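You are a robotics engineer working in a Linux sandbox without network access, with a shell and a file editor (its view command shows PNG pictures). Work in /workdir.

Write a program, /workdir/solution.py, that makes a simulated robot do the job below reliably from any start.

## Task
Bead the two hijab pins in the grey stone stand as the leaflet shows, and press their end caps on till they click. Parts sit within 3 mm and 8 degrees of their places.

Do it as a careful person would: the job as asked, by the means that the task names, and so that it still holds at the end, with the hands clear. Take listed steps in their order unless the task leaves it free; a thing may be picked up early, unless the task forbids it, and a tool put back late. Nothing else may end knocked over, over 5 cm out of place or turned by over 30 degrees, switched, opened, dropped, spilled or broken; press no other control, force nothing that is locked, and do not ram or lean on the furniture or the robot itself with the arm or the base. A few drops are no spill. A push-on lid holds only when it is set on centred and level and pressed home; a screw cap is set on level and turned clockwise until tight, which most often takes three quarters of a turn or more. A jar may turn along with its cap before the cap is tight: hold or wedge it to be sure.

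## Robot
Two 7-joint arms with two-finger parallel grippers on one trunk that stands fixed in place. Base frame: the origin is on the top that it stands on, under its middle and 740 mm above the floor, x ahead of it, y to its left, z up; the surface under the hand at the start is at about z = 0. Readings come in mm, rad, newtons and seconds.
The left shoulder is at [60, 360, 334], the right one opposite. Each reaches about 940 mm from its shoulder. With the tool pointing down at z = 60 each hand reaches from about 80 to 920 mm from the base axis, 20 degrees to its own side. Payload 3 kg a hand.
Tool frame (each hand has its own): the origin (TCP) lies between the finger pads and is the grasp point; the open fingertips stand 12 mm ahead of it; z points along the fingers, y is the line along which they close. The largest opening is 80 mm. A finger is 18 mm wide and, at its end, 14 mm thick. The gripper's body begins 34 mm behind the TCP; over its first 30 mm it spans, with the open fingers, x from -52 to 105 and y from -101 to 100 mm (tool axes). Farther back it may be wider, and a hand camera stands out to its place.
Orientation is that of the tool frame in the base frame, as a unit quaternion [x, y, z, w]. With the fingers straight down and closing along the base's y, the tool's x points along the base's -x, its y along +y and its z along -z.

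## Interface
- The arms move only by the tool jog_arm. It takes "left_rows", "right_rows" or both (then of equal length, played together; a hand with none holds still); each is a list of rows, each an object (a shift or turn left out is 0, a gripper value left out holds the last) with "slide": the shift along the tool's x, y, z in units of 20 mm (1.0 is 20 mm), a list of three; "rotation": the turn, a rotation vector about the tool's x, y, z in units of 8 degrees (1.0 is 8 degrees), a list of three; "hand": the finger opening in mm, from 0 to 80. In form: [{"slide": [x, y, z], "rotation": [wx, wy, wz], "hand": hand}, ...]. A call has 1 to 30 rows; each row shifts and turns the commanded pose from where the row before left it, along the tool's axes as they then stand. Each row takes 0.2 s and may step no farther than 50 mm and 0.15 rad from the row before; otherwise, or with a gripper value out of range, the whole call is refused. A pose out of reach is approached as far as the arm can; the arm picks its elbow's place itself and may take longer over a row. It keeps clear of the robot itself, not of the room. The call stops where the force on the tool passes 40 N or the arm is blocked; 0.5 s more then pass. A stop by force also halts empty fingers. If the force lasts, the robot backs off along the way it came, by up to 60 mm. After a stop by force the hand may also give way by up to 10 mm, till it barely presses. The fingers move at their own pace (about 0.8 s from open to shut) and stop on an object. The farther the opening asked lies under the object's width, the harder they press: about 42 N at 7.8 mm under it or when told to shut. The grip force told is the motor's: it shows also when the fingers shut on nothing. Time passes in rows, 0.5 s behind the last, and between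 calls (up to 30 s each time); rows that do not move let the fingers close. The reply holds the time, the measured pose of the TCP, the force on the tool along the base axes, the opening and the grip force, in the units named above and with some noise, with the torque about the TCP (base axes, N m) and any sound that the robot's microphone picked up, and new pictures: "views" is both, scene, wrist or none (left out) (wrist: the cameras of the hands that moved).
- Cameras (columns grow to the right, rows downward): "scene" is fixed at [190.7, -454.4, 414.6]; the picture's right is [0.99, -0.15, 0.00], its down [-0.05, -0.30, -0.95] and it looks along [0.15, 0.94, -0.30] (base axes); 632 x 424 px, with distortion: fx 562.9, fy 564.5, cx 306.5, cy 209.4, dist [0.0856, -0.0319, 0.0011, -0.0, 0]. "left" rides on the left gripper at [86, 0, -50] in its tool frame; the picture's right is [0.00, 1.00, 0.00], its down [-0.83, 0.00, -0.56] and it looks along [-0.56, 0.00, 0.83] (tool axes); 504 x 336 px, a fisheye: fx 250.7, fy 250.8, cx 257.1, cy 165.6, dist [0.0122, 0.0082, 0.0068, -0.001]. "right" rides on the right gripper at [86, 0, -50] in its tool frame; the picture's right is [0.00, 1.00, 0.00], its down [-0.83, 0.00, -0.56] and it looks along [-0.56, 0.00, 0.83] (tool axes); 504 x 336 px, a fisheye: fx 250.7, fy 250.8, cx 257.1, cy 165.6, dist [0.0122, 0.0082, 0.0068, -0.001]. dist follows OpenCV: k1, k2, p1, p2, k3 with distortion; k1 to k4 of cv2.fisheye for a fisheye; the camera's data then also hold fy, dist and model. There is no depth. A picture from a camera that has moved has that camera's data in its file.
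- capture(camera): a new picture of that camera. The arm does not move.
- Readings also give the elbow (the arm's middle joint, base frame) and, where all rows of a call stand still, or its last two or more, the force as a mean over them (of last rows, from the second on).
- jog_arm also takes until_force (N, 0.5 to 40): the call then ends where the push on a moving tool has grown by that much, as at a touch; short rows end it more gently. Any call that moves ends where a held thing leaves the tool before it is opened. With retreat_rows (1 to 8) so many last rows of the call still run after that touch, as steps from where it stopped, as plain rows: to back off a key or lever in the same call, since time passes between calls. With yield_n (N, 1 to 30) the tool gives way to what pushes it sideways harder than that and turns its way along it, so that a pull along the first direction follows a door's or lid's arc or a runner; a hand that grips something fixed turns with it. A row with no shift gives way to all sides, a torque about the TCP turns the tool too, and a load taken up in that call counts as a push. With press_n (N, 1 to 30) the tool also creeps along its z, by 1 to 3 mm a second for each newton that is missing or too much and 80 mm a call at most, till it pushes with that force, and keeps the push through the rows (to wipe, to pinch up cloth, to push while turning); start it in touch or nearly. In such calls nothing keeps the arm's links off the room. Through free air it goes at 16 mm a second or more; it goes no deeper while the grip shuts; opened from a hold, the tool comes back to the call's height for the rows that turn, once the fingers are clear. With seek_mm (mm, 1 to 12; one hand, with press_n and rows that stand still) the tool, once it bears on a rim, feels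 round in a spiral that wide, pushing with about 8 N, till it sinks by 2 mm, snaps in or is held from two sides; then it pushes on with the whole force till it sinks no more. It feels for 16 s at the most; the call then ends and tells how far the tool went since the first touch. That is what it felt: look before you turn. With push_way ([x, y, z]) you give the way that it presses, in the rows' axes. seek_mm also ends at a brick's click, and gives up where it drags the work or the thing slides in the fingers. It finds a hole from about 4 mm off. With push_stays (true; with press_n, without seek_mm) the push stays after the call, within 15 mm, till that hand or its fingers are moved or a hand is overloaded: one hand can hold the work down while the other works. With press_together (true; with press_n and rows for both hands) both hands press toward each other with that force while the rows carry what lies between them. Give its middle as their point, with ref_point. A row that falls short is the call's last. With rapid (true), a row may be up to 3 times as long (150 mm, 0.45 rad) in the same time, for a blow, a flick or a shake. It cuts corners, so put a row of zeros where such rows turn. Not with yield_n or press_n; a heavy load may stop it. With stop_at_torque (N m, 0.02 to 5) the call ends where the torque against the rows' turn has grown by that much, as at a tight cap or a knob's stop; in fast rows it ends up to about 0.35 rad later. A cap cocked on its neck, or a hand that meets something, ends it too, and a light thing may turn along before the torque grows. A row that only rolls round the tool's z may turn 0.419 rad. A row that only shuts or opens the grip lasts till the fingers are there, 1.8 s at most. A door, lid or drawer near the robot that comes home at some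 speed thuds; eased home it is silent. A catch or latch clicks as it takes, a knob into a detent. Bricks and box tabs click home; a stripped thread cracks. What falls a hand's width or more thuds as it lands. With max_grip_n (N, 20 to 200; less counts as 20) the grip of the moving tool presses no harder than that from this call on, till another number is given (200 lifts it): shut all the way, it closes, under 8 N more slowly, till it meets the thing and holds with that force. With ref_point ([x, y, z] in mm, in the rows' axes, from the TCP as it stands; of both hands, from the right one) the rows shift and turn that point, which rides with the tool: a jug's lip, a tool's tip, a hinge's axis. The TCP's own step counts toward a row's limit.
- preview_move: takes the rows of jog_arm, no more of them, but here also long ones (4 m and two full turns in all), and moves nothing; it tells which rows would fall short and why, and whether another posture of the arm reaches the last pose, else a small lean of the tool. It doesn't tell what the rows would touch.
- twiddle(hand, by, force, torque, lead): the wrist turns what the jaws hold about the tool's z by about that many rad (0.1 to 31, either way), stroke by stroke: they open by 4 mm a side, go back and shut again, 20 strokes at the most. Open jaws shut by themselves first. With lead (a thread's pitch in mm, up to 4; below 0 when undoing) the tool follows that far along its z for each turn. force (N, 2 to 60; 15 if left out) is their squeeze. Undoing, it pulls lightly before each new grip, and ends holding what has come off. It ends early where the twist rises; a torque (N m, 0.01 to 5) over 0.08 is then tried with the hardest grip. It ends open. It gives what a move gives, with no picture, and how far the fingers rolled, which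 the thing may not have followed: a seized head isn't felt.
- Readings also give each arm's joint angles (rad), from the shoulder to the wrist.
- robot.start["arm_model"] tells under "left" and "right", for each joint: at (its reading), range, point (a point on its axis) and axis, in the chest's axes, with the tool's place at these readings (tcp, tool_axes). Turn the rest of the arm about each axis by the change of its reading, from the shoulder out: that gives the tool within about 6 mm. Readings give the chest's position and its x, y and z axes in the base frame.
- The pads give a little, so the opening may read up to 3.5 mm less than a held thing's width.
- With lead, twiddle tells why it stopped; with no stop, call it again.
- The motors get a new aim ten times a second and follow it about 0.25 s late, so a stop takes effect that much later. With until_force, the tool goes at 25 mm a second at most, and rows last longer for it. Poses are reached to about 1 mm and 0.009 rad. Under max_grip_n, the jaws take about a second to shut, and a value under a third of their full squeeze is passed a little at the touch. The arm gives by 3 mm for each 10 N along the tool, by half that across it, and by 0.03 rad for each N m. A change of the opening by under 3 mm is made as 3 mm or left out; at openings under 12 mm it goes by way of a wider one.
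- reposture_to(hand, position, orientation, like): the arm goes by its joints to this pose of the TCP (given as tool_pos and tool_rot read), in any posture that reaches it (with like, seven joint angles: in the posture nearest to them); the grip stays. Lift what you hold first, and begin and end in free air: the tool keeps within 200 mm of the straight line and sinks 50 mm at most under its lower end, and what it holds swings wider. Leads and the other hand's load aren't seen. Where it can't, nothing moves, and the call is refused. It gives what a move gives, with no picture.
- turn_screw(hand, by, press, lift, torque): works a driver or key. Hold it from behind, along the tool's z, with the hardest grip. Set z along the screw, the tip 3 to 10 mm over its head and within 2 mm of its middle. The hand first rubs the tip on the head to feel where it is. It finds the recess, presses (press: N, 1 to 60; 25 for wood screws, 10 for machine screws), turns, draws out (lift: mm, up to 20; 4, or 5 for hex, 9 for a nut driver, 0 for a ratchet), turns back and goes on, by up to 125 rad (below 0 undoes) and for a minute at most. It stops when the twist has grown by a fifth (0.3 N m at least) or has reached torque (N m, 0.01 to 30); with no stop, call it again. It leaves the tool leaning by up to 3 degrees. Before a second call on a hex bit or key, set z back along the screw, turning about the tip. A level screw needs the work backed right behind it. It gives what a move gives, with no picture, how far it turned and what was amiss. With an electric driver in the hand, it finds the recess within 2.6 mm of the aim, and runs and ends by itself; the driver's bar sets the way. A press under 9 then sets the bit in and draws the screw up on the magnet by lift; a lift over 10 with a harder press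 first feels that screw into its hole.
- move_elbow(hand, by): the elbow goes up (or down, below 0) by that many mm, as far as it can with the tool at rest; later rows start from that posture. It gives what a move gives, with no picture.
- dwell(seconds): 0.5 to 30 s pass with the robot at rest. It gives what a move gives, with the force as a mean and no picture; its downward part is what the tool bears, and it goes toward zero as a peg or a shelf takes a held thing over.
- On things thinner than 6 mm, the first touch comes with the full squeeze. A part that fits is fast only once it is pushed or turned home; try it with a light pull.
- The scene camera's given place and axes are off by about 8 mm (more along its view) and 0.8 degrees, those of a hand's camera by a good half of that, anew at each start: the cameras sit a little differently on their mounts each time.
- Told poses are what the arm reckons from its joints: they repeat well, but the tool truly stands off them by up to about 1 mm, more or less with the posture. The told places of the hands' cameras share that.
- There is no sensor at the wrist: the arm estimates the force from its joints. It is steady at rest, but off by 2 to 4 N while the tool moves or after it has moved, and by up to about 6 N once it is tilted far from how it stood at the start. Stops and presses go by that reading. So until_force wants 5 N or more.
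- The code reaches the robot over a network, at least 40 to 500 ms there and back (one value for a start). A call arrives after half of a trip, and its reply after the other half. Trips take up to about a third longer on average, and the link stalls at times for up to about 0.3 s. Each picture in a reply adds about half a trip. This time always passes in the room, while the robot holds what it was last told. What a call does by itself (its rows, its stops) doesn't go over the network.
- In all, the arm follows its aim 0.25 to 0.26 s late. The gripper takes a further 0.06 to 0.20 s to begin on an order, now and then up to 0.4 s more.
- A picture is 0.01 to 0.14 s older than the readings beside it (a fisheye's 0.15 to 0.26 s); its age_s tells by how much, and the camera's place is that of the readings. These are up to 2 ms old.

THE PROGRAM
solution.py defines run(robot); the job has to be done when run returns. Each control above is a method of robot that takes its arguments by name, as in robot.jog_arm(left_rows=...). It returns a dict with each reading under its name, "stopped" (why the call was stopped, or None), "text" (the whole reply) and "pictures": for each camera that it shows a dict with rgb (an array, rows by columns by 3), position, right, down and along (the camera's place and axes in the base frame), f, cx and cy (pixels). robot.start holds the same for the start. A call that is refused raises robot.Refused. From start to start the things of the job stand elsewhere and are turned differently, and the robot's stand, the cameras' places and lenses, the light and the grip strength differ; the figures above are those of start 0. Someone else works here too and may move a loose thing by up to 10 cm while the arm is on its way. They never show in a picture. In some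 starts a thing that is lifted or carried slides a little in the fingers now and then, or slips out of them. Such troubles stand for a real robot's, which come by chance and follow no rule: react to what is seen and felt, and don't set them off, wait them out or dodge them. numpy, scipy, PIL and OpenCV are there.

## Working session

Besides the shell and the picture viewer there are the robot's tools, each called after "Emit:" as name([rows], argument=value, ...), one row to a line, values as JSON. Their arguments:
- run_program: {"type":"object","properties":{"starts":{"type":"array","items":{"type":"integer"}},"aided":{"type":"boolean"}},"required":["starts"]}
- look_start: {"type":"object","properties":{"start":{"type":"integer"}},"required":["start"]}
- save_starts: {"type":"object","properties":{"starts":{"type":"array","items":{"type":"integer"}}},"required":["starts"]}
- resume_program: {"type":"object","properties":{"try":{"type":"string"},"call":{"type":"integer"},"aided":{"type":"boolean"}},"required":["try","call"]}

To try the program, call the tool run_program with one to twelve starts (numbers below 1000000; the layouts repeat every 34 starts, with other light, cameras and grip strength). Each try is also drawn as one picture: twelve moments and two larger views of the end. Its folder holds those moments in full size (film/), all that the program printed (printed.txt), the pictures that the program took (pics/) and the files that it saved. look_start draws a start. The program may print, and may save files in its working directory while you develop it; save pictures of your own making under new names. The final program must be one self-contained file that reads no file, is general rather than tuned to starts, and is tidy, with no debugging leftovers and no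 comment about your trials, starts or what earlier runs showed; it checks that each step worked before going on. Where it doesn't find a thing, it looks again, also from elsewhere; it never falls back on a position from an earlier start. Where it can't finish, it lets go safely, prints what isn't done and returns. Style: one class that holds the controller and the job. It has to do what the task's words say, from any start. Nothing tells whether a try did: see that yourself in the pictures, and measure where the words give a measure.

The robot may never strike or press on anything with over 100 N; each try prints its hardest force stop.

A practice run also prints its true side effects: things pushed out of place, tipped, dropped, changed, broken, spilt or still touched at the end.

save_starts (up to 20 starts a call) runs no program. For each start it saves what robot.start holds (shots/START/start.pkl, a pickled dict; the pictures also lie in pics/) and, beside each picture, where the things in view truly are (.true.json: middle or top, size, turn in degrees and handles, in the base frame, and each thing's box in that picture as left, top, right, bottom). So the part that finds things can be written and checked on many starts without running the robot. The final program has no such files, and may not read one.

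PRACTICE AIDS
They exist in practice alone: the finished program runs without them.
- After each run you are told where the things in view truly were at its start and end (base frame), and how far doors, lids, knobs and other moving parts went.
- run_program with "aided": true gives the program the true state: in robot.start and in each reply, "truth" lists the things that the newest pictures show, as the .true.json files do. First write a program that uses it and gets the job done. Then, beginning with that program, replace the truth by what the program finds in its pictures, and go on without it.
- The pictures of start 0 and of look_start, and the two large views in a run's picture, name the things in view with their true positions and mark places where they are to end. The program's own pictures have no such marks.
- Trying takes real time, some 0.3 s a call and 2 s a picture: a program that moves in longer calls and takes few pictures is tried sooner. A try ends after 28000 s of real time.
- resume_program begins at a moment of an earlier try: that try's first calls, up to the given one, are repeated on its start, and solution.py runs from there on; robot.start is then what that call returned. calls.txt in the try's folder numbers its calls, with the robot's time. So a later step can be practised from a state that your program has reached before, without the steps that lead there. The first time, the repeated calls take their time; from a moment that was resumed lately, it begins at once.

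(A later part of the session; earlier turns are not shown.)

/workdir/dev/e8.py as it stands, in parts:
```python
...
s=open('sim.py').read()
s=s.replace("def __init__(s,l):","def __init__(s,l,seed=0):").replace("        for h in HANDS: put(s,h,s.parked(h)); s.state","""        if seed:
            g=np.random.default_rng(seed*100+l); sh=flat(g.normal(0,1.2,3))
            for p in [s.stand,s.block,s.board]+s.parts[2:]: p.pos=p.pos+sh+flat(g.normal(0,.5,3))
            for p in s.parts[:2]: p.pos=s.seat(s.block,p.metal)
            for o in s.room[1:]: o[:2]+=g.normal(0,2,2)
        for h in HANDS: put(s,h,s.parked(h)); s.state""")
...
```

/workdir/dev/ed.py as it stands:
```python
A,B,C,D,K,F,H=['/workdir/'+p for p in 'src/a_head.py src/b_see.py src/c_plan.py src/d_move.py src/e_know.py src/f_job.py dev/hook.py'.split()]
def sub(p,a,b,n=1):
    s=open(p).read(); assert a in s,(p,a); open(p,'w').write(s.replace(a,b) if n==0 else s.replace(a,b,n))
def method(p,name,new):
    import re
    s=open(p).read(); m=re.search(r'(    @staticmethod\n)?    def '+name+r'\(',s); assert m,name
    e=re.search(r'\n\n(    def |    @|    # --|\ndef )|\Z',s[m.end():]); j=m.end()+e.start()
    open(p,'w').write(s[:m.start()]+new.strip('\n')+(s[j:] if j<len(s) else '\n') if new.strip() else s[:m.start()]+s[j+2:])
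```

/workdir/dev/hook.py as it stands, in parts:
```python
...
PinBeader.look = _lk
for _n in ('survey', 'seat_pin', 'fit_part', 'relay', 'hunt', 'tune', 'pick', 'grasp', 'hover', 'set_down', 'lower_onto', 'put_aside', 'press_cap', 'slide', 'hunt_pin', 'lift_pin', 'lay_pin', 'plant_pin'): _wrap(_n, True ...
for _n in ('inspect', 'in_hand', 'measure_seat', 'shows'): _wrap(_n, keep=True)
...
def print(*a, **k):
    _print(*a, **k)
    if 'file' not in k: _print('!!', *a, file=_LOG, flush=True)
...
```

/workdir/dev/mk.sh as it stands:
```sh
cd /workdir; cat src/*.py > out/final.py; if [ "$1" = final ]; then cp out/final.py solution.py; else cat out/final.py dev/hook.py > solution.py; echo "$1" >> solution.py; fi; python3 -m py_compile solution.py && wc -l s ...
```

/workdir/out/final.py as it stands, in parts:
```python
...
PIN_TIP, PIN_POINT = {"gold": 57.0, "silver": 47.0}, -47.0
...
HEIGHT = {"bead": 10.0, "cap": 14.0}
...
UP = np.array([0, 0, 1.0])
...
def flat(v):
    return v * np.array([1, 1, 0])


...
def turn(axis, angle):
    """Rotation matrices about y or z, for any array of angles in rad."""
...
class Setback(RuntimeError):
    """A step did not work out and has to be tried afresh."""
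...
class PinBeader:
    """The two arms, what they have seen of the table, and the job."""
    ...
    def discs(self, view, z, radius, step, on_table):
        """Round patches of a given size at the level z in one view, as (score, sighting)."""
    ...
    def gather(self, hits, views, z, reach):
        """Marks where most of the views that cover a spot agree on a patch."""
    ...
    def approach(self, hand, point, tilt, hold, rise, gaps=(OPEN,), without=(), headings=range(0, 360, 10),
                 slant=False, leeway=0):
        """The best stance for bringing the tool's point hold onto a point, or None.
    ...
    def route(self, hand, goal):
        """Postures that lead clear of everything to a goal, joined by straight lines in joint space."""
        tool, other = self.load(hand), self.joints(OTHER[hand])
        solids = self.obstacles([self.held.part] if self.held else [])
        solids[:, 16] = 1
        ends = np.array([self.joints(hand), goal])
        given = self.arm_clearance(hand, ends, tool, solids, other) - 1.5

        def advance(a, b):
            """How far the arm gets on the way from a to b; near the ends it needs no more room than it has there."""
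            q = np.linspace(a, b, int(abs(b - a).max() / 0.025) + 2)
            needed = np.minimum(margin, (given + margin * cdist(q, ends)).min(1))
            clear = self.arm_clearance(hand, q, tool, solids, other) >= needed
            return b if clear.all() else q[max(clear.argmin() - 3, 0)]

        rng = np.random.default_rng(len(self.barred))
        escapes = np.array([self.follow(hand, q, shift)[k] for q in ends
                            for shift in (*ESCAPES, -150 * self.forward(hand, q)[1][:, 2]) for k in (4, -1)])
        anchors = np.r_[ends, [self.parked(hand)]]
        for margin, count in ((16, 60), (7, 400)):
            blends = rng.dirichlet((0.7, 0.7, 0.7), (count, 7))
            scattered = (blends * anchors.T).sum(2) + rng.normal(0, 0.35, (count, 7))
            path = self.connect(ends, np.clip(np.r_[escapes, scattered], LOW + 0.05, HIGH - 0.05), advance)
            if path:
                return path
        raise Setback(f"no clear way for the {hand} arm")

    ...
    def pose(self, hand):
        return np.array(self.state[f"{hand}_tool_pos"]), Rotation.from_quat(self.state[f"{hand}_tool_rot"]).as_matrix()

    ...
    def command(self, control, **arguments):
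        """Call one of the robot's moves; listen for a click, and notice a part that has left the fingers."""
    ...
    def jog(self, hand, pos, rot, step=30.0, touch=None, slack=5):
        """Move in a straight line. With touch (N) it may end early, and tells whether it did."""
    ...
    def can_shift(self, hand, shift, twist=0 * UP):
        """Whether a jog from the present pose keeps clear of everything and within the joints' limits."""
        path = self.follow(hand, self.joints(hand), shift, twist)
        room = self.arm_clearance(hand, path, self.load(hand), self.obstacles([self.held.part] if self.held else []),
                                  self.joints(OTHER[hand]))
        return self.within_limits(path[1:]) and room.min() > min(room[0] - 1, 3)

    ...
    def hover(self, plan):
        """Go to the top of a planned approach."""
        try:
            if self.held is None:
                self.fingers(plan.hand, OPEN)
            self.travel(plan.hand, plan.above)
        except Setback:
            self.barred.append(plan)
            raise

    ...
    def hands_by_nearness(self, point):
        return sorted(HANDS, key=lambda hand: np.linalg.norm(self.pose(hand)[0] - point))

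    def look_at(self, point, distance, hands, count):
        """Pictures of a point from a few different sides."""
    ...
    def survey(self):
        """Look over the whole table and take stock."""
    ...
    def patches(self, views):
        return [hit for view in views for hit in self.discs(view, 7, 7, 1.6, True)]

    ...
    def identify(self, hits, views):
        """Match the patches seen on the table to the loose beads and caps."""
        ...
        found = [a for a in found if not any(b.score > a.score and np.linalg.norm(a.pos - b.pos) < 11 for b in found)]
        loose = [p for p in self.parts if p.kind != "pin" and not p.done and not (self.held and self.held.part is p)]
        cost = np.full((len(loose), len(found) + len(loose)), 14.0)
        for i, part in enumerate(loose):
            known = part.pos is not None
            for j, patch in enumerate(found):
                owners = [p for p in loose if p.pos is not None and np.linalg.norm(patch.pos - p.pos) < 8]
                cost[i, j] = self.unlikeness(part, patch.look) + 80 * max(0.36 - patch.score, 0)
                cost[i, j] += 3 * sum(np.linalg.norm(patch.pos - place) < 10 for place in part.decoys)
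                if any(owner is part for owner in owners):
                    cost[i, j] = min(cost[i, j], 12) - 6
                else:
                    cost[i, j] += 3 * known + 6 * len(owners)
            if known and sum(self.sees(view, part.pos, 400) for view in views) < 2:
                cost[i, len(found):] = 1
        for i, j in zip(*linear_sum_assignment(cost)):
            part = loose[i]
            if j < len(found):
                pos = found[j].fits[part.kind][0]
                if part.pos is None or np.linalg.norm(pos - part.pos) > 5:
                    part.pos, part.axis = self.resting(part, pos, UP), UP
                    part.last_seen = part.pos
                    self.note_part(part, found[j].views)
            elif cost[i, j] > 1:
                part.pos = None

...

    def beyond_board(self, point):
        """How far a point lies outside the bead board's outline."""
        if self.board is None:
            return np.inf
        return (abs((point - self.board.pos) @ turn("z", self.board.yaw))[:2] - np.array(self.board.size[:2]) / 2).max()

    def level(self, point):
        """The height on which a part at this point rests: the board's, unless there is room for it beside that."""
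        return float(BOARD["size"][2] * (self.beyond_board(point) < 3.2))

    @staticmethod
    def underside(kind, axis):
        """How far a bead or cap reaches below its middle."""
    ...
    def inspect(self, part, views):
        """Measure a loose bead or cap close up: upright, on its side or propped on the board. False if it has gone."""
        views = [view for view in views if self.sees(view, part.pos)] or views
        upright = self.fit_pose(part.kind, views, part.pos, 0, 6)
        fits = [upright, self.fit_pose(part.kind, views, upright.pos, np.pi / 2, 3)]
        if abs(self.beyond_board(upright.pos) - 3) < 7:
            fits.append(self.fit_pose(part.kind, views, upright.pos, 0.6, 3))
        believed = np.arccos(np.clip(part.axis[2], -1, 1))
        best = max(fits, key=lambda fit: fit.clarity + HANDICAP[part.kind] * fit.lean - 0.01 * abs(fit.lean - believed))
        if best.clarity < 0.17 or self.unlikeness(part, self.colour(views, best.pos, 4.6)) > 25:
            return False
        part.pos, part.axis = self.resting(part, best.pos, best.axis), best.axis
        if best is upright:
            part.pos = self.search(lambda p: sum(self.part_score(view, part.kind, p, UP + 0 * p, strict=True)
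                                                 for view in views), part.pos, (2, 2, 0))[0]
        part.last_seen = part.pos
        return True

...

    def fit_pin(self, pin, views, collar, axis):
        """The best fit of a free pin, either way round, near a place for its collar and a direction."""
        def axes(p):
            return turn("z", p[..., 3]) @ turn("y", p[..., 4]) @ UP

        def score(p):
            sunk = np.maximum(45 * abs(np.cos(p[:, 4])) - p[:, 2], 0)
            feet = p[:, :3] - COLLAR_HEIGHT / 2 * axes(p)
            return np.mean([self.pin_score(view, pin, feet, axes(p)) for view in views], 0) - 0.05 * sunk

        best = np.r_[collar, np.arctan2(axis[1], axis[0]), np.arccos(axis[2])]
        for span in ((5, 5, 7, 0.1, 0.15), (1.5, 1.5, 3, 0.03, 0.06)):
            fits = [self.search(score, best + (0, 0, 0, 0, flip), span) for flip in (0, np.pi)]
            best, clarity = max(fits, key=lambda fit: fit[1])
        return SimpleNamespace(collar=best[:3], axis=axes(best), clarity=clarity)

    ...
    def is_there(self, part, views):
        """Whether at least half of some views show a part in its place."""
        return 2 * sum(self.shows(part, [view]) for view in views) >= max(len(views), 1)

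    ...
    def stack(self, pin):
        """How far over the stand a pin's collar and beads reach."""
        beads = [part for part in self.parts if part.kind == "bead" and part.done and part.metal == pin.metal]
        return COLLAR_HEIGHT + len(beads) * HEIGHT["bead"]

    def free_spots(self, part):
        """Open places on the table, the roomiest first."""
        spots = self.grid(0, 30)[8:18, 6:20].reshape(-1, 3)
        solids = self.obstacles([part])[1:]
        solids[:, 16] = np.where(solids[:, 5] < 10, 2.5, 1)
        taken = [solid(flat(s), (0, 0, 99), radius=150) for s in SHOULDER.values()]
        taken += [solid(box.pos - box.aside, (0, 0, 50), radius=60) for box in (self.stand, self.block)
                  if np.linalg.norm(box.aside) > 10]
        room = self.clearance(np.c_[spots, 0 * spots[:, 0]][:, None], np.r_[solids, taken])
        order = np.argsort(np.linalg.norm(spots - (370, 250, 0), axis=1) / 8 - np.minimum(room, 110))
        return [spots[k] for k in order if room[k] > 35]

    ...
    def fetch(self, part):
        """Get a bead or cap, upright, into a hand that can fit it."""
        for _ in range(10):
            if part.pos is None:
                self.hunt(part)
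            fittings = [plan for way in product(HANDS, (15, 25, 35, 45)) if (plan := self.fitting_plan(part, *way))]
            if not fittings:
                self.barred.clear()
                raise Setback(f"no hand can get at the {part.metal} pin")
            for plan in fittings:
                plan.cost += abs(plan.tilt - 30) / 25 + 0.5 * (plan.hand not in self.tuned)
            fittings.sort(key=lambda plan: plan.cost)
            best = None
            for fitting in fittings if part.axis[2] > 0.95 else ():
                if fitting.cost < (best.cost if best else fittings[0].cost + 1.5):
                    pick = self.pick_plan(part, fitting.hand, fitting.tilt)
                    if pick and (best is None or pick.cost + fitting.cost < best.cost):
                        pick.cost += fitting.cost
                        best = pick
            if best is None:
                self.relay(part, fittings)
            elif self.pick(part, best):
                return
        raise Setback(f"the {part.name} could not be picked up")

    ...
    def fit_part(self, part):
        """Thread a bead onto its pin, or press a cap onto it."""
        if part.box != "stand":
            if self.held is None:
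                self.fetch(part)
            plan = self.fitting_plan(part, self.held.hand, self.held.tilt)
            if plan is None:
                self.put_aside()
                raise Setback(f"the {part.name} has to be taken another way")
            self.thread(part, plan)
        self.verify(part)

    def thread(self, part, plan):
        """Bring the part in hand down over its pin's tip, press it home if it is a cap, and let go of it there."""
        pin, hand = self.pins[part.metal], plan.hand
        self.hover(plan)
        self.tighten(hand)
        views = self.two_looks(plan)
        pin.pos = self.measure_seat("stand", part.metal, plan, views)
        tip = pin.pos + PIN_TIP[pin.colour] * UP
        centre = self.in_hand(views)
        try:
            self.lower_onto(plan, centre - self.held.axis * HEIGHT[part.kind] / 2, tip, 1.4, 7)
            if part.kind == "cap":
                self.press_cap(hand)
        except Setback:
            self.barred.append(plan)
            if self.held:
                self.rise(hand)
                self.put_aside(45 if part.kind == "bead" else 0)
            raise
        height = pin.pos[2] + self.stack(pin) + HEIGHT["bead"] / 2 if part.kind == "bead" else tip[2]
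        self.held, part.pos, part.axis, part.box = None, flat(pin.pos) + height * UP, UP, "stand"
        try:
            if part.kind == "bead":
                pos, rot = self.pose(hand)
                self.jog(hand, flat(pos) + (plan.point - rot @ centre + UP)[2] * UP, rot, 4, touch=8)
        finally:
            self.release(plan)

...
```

```bash
cd /workdir/dev; cat > e5.py <<'E'
from ed import *
method(K,'beyond_board','''
    @staticmethod
    def beyond(box, point):
        """How far a point lies outside the outline of the stand, the block or the board."""
        if box is None:
            return np.inf
        return (abs((point - box.pos) @ turn("z", box.yaw))[:2] - np.array(box.size[:2]) / 2).max()
''')
method(K,'level','''
    def level(self, point):
        """The height on which a part at this point rests. Close beside the board, it has to be on its edge."""
        return float(max(box.size[2] if self.beyond(box, point) < margin else 0
                         for box, margin in ((self.stand, 2), (self.block, 2), (self.board, 3.2))))
''')
sub(K,'self.beyond_board(upright.pos)','self.beyond(self.board, upright.pos)')
method(K,'hunt','''
    def hunt_on(self, box, part):
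        """Look for a bead or cap that has fallen onto the stand or the block, or even down its own pin."""
        top = box.size[2]
        views = self.look_at(box.pos + top * UP, 190, self.hands_by_nearness(box.pos), 4)
        if box is self.stand and part.kind == "bead" and self.pins[part.metal].done:
            part.pos, part.box = self.place(part), "stand"
            if self.is_there(part, views):
                return
        hits = [hit for view in views for hit in self.discs(view, top + 6, 7, 1.6, False)]
        found, part.box = [], None
        for mark in self.gather(hits, views, top + 6, 4):
            apart = min(np.linalg.norm(flat(mark.pos - pin.pos)) for pin in self.pins.values())
            part.pos, part.axis = mark.pos, UP
            if self.beyond(box, mark.pos) < 2 and apart > 10 and (clarity := self.inspect(part, views)):
                found.append((clarity - 0.1 * self.distrust(part, part.pos), part.pos, part.axis))
        _, part.pos, part.axis = max(found, key=lambda fit: fit[0], default=(0, None, UP))

    def hunt(self, part):
        """Find a bead or cap again: round where it was last seen, then all over the table and on the boxes."""
        if part.last_seen is not None:
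            views = self.look_at(flat(part.last_seen), 290, self.hands_by_nearness(part.last_seen), 3)
            self.identify(self.patches(views), views)
        for _ in range(2):
            if part.pos is None:
                self.survey()
            for name in ("stand", "block"):
                if part.pos is None and part.last_seen is not None:
                    self.hunt_on(getattr(self, name), part)
        if part.pos is None:
            raise Setback(f"the {part.name} is not to be found")
''')
sub(K,'''3 * sum(np.linalg.norm(patch.pos - place) < 10 for place in part.decoys)''','3 * self.distrust(part, patch.pos)')
sub(K,'''    def fit_pin(self''','''    @staticmethod
    def distrust(part, point):
        """How often a place has misled the search for a part."""
        return sum(np.linalg.norm(point - place) < 10 for place in part.decoys)

    def fit_pin(self''')
sub(K,'''        """Measure a loose bead or cap close up: upright, on its side or propped on the board. False if it has gone."""''',
'''        """Measure a loose bead or cap close up, upright or not; tells how clearly it shows, 0 if it has gone."""''')
sub(K,'''4.6)) > 25:
            return False''','''4.6)) > 25:
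            return 0''')
sub(K,'''        part.last_seen = part.pos
        return True''','''        part.last_seen = part.pos
        return best.clarity''')
sub(F,'''    def free_spots''','''    def place(self, part):
        """Where a bead or cap is to end, if it is the next one for its pin."""
        pin = self.pins[part.metal]
        return pin.pos + (self.stack(pin) + HEIGHT["bead"] / 2 if part.kind == "bead" else PIN_TIP[pin.colour]) * UP

    def free_spots''')
sub(F,'''        height = pin.pos[2] + self.stack(pin) + HEIGHT["bead"] / 2 if part.kind == "bead" else tip[2]
        self.held, part.pos, part.axis, part.box = None, flat(pin.pos) + height * UP, UP, "stand"
''','''        self.held, part.pos, part.axis, part.box = None, self.place(part), UP, "stand"
''')
sub(F,'''        """Get a bead or cap, upright, into a hand that can fit it."""
        for _ in range(10):
            if part.pos is None:
                self.hunt(part)
''','''        """Get a bead or cap, upright, into a hand that can fit it, unless it turns out to be on its pin."""
        for _ in range(10):
            if part.pos is None:
                self.hunt(part)
            if part.box:
                return
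''')
sub(F,'''        if part.box != "stand":
            if self.held is None:
                self.fetch(part)
            plan = self.fitting_plan''','''        if self.held is None:
            self.fetch(part)
        if self.held:
            plan = self.fitting_plan''')
sub(D,'for k in (4, -1)]','for k in (4, 8, -1)]')
sub(H,"'hunt_pin', 'lift_pin'","'hunt_on', 'hunt_pin', 'lift_pin'")
E
python e5.py; cat > dropat.py <<'E'
_rng=np.random.default_rng()
_did=set()
_thr=PinBeader.thread
def _t(s,part,plan):
    if id(part) not in _did and _rng.random()<(1 if part.kind=='cap' else .55):
        _did.add(id(part)); h=plan.hand; s.hover(plan); mode=_rng.integers(0,4); pos,rot=s.pose(h)
        if mode in (1,2):
            for _ in range(20):
                d=np.r_[_rng.uniform(-25,25,2),0]
                if s.can_shift(h,d): s.jog(h,pos+d,rot); break
        if mode==3:
            q=s.approach(h,s.block.pos+np.r_[_rng.uniform(-22,22,2),110],s.held.tilt,s.held.pos,5,without=[part])
            if q: s.hover(q)
        print('TEST DROP',part.name,mode,s.pose(h)[0].round(),file=_LOG)
        s.robot.jog_arm(**{f'{h}_rows':[{'hand':24.0}]}); s.command('jog_arm',**{f'{h}_rows':[{'hand':0.0}]})
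    _did.add(id(part))
    return _thr(s,part,plan)
PinBeader.thread=_t
_att2=PinBeader.attempt
PinBeader.attempt=lambda s,step,*a,**k:_att2(s,step,*a,**{'tries':5,**k})
E
cd ..; sh dev/mk.sh "$(cat dev/dropat.py)"
```

```text
1967 solution.py
```

Emit:
run_program(starts=[218,219,220,221], aided=true)

```text
start 218: the program ran to its end; ended at 1520 s after 1011 calls; force stops 0; side effects: none; picture: runs/043_start218/film.png
truly, at the start (base frame, mm): pin stand middle [286.0, 320.0, 26.0], turned 51.0 degrees; hijab pin middle [327.0, 175.0, 55.0], turned -82.0 degrees; bead middle [560.0, 452.0, 5.0], turned 86.0 degrees; bead middle [555.0, 129.0, 10.0], turned -95.0 degrees; bead middle [396.0, 426.0, 5.0], turned 12.0 degrees; bead middle [379.0, 274.0, 5.0], turned -72.0 degrees; hijab pin middle [375.0, 182.0, 50.0], turned -82.0 degrees; bead middle [370.0, 391.0, 5.0], turned -98.0 degrees; bead middle [349.0, 104.0, 5.0], turned 48.0 degrees; bead middle [400.0, 328.0, 5.0], turned 131.0 degrees; end cap middle [160.0, 386.0, 7.0], turned 7.0 degrees; end cap middle [412.0, 377.0, 7.0], turned -83.0 degrees; rolled hijab middle [437.0, 0.0, 46.0], turned -115.0 degrees; rolled hijab middle [437.0, -80.0, 46.0], turned 44.0 degrees; rolled hijab middle [357.0, 0.0, 46.0], turned 178.0 degrees; bead board middle [502.0, 219.0, 3.0], turned -92.0 degrees
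truly, at the end (base frame, mm): pin stand middle [287.0, 321.0, 26.0], turned 51.0 degrees; hijab pin middle [270.0, 299.0, 57.0], turned 147.0 degrees; bead middle [270.0, 299.0, 66.0], turned 134.0 degrees; bead middle [270.0, 299.0, 96.0], turned -10.0 degrees; bead middle [269.0, 299.0, 86.0], turned -66.0 degrees; bead middle [270.0, 299.0, 76.0], turned -136.0 degrees; hijab pin middle [304.0, 343.0, 52.0], turned -134.0 degrees; bead middle [304.0, 342.0, 66.0], turned -177.0 degrees; bead middle [304.0, 342.0, 76.0], turned 92.0 degrees; bead middle [304.0, 342.0, 86.0], turned 5.0 degrees; end cap middle [270.0, 299.0, 109.0], turned 19.0 degrees; end cap middle [272.0, 272.0, 59.0], turned -51.0 degrees; rolled hijab middle [357.0, -80.0, 46.0], turned -23.0 degrees; rolled hijab middle [277.0, -80.0, 46.0], turned -90.0 degrees; rolled hijab middle [437.0, -80.0, 46.0], turned 44.0 degrees; bamboo organiser middle [336.0, -270.0, 32.0], turned -90.0 degrees
Setback: the green bead slipped from the fingers.
Setback: the gold cap slipped from the fingers.
Setback: the fingers did not close rightly on the gold cap.
Setback: the silver cap slipped from the fingers.
Setback: the left arm did not get through.
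Setback: no hand can get at the silver cap.
Setback: no hand can get at the silver cap.
Setback: no hand can get at the silver cap.
Not done: silver cap.
cpu 257

start 219: the program ran to its end; ended at 2495 s after 1667 calls; force stops 0; side effects: none; picture: runs/043_start219/film.png
truly, at the start (base frame, mm): pin stand middle [365.0, 78.0, 26.0], turned -178.0 degrees; hijab pin middle [186.0, 233.0, 55.0], turned -90.0 degrees; bead middle [379.0, 424.0, 5.0], turned 139.0 degrees; bead middle [401.0, 372.0, 5.0], turned 99.0 degrees; bead middle [392.0, 304.0, 5.0], turned 89.0 degrees; bead middle [524.0, 447.0, 5.0], turned 42.0 degrees; hijab pin middle [234.0, 233.0, 50.0], turned -90.0 degrees; bead middle [563.0, 272.0, 5.0], turned 47.0 degrees; bead middle [287.0, 268.0, 5.0], turned 120.0 degrees; bead middle [339.0, 186.0, 5.0], turned -112.0 degrees; end cap middle [373.0, 480.0, 7.0], turned 160.0 degrees; end cap middle [322.0, 358.0, 7.0], turned 131.0 degrees; long divider middle [544.0, -145.0, 35.0], turned -90.0 degrees; rolled hijab middle [437.0, 0.0, 46.0], turned -115.0 degrees; long divider middle [509.0, -145.0, 35.0], turned -90.0 degrees; rolled hijab middle [437.0, -80.0, 46.0], turned 44.0 degrees
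truly, at the end (base frame, mm): pin stand middle [365.0, 78.0, 26.0], turned -178.0 degrees; bead middle [393.0, 79.0, 66.0], turned -55.0 degrees; bead middle [392.0, 79.0, 76.0], turned -54.0 degrees; bead middle [392.0, 79.0, 86.0], turned -20.0 degrees; bead middle [394.0, 79.0, 96.0], turned -10.0 degrees; bead middle [336.0, 78.0, 66.0], turned 17.0 degrees; bead middle [336.0, 78.0, 76.0], turned -98.0 degrees; bead middle [335.0, 78.0, 86.0], turned 151.0 degrees; end cap middle [393.0, 79.0, 109.0], turned 170.0 degrees; end cap middle [336.0, 77.0, 100.0], turned 58.0 degrees; rolled hijab middle [357.0, -80.0, 46.0], turned -23.0 degrees; rolled hijab middle [277.0, -80.0, 46.0], turned -90.0 degrees; rolled hijab middle [437.0, -80.0, 46.0], turned 44.0 degrees; bamboo organiser middle [336.0, -270.0, 32.0], turned -90.0 degrees; rolled hijab middle [357.0, 0.0, 46.0], turned 178.0 degrees; rolled hijab middle [277.0, 0.0, 46.0], turned 111.0 degrees
Setback: the blue bead slipped from the fingers.
Setback: the white bead slipped from the fingers.
Setback: the pink bead slipped from the fingers.
Setback: the black bead slipped from the fingers.
Setback: the white bead slipped from the fingers.
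Setback: the gold cap slipped from the fingers.
Setback: the silver cap slipped from the fingers.
Setback: no hand can get at the silver cap.
Setback: the fingers did not close rightly on the silver cap.
Setback: the silver cap could not be picked up.
Setback: the fingers did not close rightly on the silver cap.
Not done: silver cap.
cpu 390

start 220: the program ran to its end; ended at 1461 s after 1098 calls; force stops 0; side effects: none; picture: runs/043_start220/film.png
truly, at the start (base frame, mm): pin stand middle [268.0, 277.0, 26.0], turned 139.0 degrees; hijab pin middle [216.0, 154.0, 55.0], turned -79.0 degrees; bead middle [359.0, 128.0, 5.0], turned 13.0 degrees; bead middle [494.0, 205.0, 10.0], turned 13.0 degrees; bead middle [299.0, 457.0, 5.0], turned -96.0 degrees; bead middle [566.0, 335.0, 5.0], turned -80.0 degrees; hijab pin middle [263.0, 163.0, 50.0], turned -79.0 degrees; bead middle [496.0, 70.0, 5.0], turned 171.0 degrees; bead middle [544.0, 212.0, 10.0], turned -84.0 degrees; bead middle [536.0, 131.0, 5.0], turned -88.0 degrees; end cap middle [202.0, 360.0, 7.0], turned -175.0 degrees; end cap middle [420.0, 465.0, 7.0], turned -29.0 degrees; rolled hijab middle [437.0, 0.0, 46.0], turned -115.0 degrees; rolled hijab middle [357.0, 0.0, 46.0], turned 178.0 degrees; rolled hijab middle [437.0, -80.0, 46.0], turned 44.0 degrees; rolled hijab middle [357.0, -80.0, 46.0], turned -23.0 degrees
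truly, at the end (base frame, mm): pin stand middle [268.0, 277.0, 26.0], turned 139.0 degrees; hijab pin middle [290.0, 258.0, 57.0], turned 159.0 degrees; bead middle [289.0, 258.0, 66.0], turned -1.0 degrees; bead middle [289.0, 258.0, 86.0], turned -84.0 degrees; bead middle [290.0, 259.0, 96.0], turned -131.0 degrees; bead middle [289.0, 258.0, 76.0], turned 85.0 degrees; hijab pin middle [247.0, 295.0, 52.0], turned 35.0 degrees; bead middle [247.0, 294.0, 66.0], turned 111.0 degrees; bead middle [247.0, 295.0, 76.0], turned 177.0 degrees; bead middle [247.0, 295.0, 86.0], turned -98.0 degrees; end cap middle [202.0, 360.0, 7.0], turned -175.0 degrees; end cap middle [420.0, 465.0, 7.0], turned -29.0 degrees; rolled hijab middle [357.0, -80.0, 46.0], turned -23.0 degrees; rolled hijab middle [277.0, -80.0, 46.0], turned -90.0 degrees; rolled hijab middle [437.0, -80.0, 46.0], turned 44.0 degrees; bamboo organiser middle [336.0, -270.0, 32.0], turned -90.0 degrees
Setback: the white bead slipped from the fingers.
Setback: the red bead slipped from the fingers.
Setback: the white bead is not to be found.
Setback: the white bead is not to be found.
Setback: the white bead is not to be found.
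Setback: the white bead is not to be found.
Setback: the right arm did not get through.
Not done: white bead on the gold pin, gold cap, silver cap.
cpu 289

start 221: the program ran to its end; ended at 1455 s after 1035 calls; force stops 0; side effects: none; picture: runs/043_start221/film.png
truly, at the start (base frame, mm): pin stand middle [277.0, 276.0, 26.0], turned -157.0 degrees; hijab pin middle [235.0, 95.0, 55.0], turned -88.0 degrees; bead middle [289.0, 174.0, 5.0], turned -117.0 degrees; bead middle [362.0, 423.0, 5.0], turned -46.0 degrees; bead middle [188.0, 231.0, 5.0], turned -39.0 degrees; bead middle [455.0, 155.0, 10.0], turned 134.0 degrees; hijab pin middle [283.0, 97.0, 50.0], turned -88.0 degrees; bead middle [326.0, 188.0, 5.0], turned -1.0 degrees; bead middle [423.0, 67.0, 5.0], turned -121.0 degrees; bead middle [500.0, 103.0, 5.0], turned -99.0 degrees; end cap middle [281.0, 349.0, 7.0], turned 115.0 degrees; end cap middle [415.0, 414.0, 7.0], turned -176.0 degrees; leaflet middle [636.0, 196.0, 133.0], turned -92.0 degrees; rolled hijab middle [387.0, -50.0, 46.0], turned -115.0 degrees; rolled hijab middle [387.0, -130.0, 46.0], turned 44.0 degrees; bead board middle [440.0, 238.0, 3.0], turned -91.0 degrees
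truly, at the end (base frame, mm): pin stand middle [277.0, 276.0, 26.0], turned -157.0 degrees; hijab pin middle [303.0, 287.0, 57.0], turned -49.0 degrees; bead middle [302.0, 287.0, 66.0], turned -152.0 degrees; bead middle [302.0, 287.0, 76.0], turned 4.0 degrees; bead middle [303.0, 286.0, 86.0], turned 24.0 degrees; bead middle [303.0, 287.0, 96.0], turned 138.0 degrees; hijab pin middle [251.0, 265.0, 52.0], turned 20.0 degrees; bead middle [251.0, 264.0, 66.0], turned -78.0 degrees; bead middle [250.0, 265.0, 76.0], turned 42.0 degrees; bead middle [251.0, 266.0, 86.0], turned 3.0 degrees; end cap middle [303.0, 287.0, 109.0], turned 44.0 degrees; end cap middle [170.0, 239.0, 6.0], turned 112.0 degrees; rolled hijab middle [307.0, -130.0, 46.0], turned -23.0 degrees; rolled hijab middle [387.0, -130.0, 46.0], turned 44.0 degrees; rolled hijab middle [227.0, -130.0, 46.0], turned -90.0 degrees; rolled hijab middle [307.0, -50.0, 46.0], turned 178.0 degrees
Setback: the green bead slipped from the fingers.
Setback: the blue bead slipped from the fingers.
Setback: the white bead slipped from the fingers.
Setback: the pink bead slipped from the fingers.
Setback: the fingers did not close rightly on the pink bead.
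Setback: the black bead slipped from the fingers.
Setback: no hand can get at the black bead.
Setback: the gold cap slipped from the fingers.
Setback: the silver cap slipped from the fingers.
Setback: the right hand fell short of its aim.
Setback: the fingers did not close rightly on the silver cap.
Setback: the fingers did not close rightly on the silver cap.
Setback: the fingers did not close rightly on the silver cap.
Not done: silver cap.
cpu 211
```

```bash
cd /workdir; ls; ls src out dev | head -120; wc -l src/*.py; cat dev/mk.sh; cat dev/dropat.py
```

```text
__pycache__
dev
out
pics
runs
shots
solution.py
src
start0
tools
dev:
build.py
cb0.py
cb1.py
cb2.py
drop.py
dropat.py
dropone.py
droppin.py
ds.py
e1.py
e10.py
e11.py
e2.py
e3.py
e4.py
e5.py
e6.py
e7.py
e8.py
e9.py
ed.py
err.py
feas.py
hook.py
lib.py
map.py
mk.sh
ms.py
ms2.py
ms3.py
pa.py
pa2.py
pingrasp.py
rep.py
sim.py
slips.py
slips2.py
sum.py
sv.py
syn.py
t1.py
t2.py
t207.py
t3.py
t4.py
t5.py
t6.py
t7.py
t8.py
t9.py
t_col.py
t_insp.py
t_insp2.py
t_self.py
t_self2.py
t_self3.py
t_survey.py
tl.py
v.py
v0.py
v1.py
v2.py
v3.py
x1.py
x2.py

out:
E.npy
a0.txt
a1.txt
c_0.pkl
c_1.pkl
cb.pkl
ds
final.py
i0.pkl
i1.pkl
lay.pkl
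m.png
m1.pkl
m1.png
m2.png
m2_0.pkl
m2_1.pkl
ms0.pkl
ms1.pkl
s0.txt
s1.txt
s_0.pkl
s_1.pkl
self.pkl
self.png
simA.txt
simB.txt
sol_ctx8_start.py
src_ctx3
src_ctx5a
src_ctx6a
src_ctx7a
src_ctx7b
src_ctx8a
sv0.txt
sv1.txt
v.png

src:
a_head.py
b_see.py
c_plan.py
d_move.py
e_know.py
f_job.py
  163 src/a_head.py
  351 src/b_see.py
  205 src/c_plan.py
  204 src/d_move.py
  353 src/e_know.py
  568 src/f_job.py
 1844 total
cd /workdir; cat src/*.py > out/final.py; if [ "$1" = final ]; then cp out/final.py solution.py; else cat out/final.py dev/hook.py > solution.py; echo "$1" >> solution.py; fi; python3 -m py_compile solution.py && wc -l solution.py
_rng=np.random.default_rng()
_did=set()
_thr=PinBeader.thread
def _t(s,part,plan):
    if id(part) not in _did and _rng.random()<(1 if part.kind=='cap' else .55):
        _did.add(id(part)); h=plan.hand; s.hover(plan); mode=_rng.integers(0,4); pos,rot=s.pose(h)
        if mode in (1,2):
            for _ in range(20):
                d=np.r_[_rng.uniform(-25,25,2),0]
                if s.can_shift(h,d): s.jog(h,pos+d,rot); break
        if mode==3:
            q=s.approach(h,s.block.pos+np.r_[_rng.uniform(-22,22,2),110],s.held.tilt,s.held.pos,5,without=[part])
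            if q: s.hover(q)
        print('TEST DROP',part.name,mode,s.pose(h)[0].round(),file=_LOG)
        s.robot.jog_arm(**{f'{h}_rows':[{'hand':24.0}]}); s.command('jog_arm',**{f'{h}_rows':[{'hand':0.0}]})
    _did.add(id(part))
    return _thr(s,part,plan)
PinBeader.thread=_t
_att2=PinBeader.attempt
PinBeader.attempt=lambda s,step,*a,**k:_att2(s,step,*a,**{'tries':5,**k})
```

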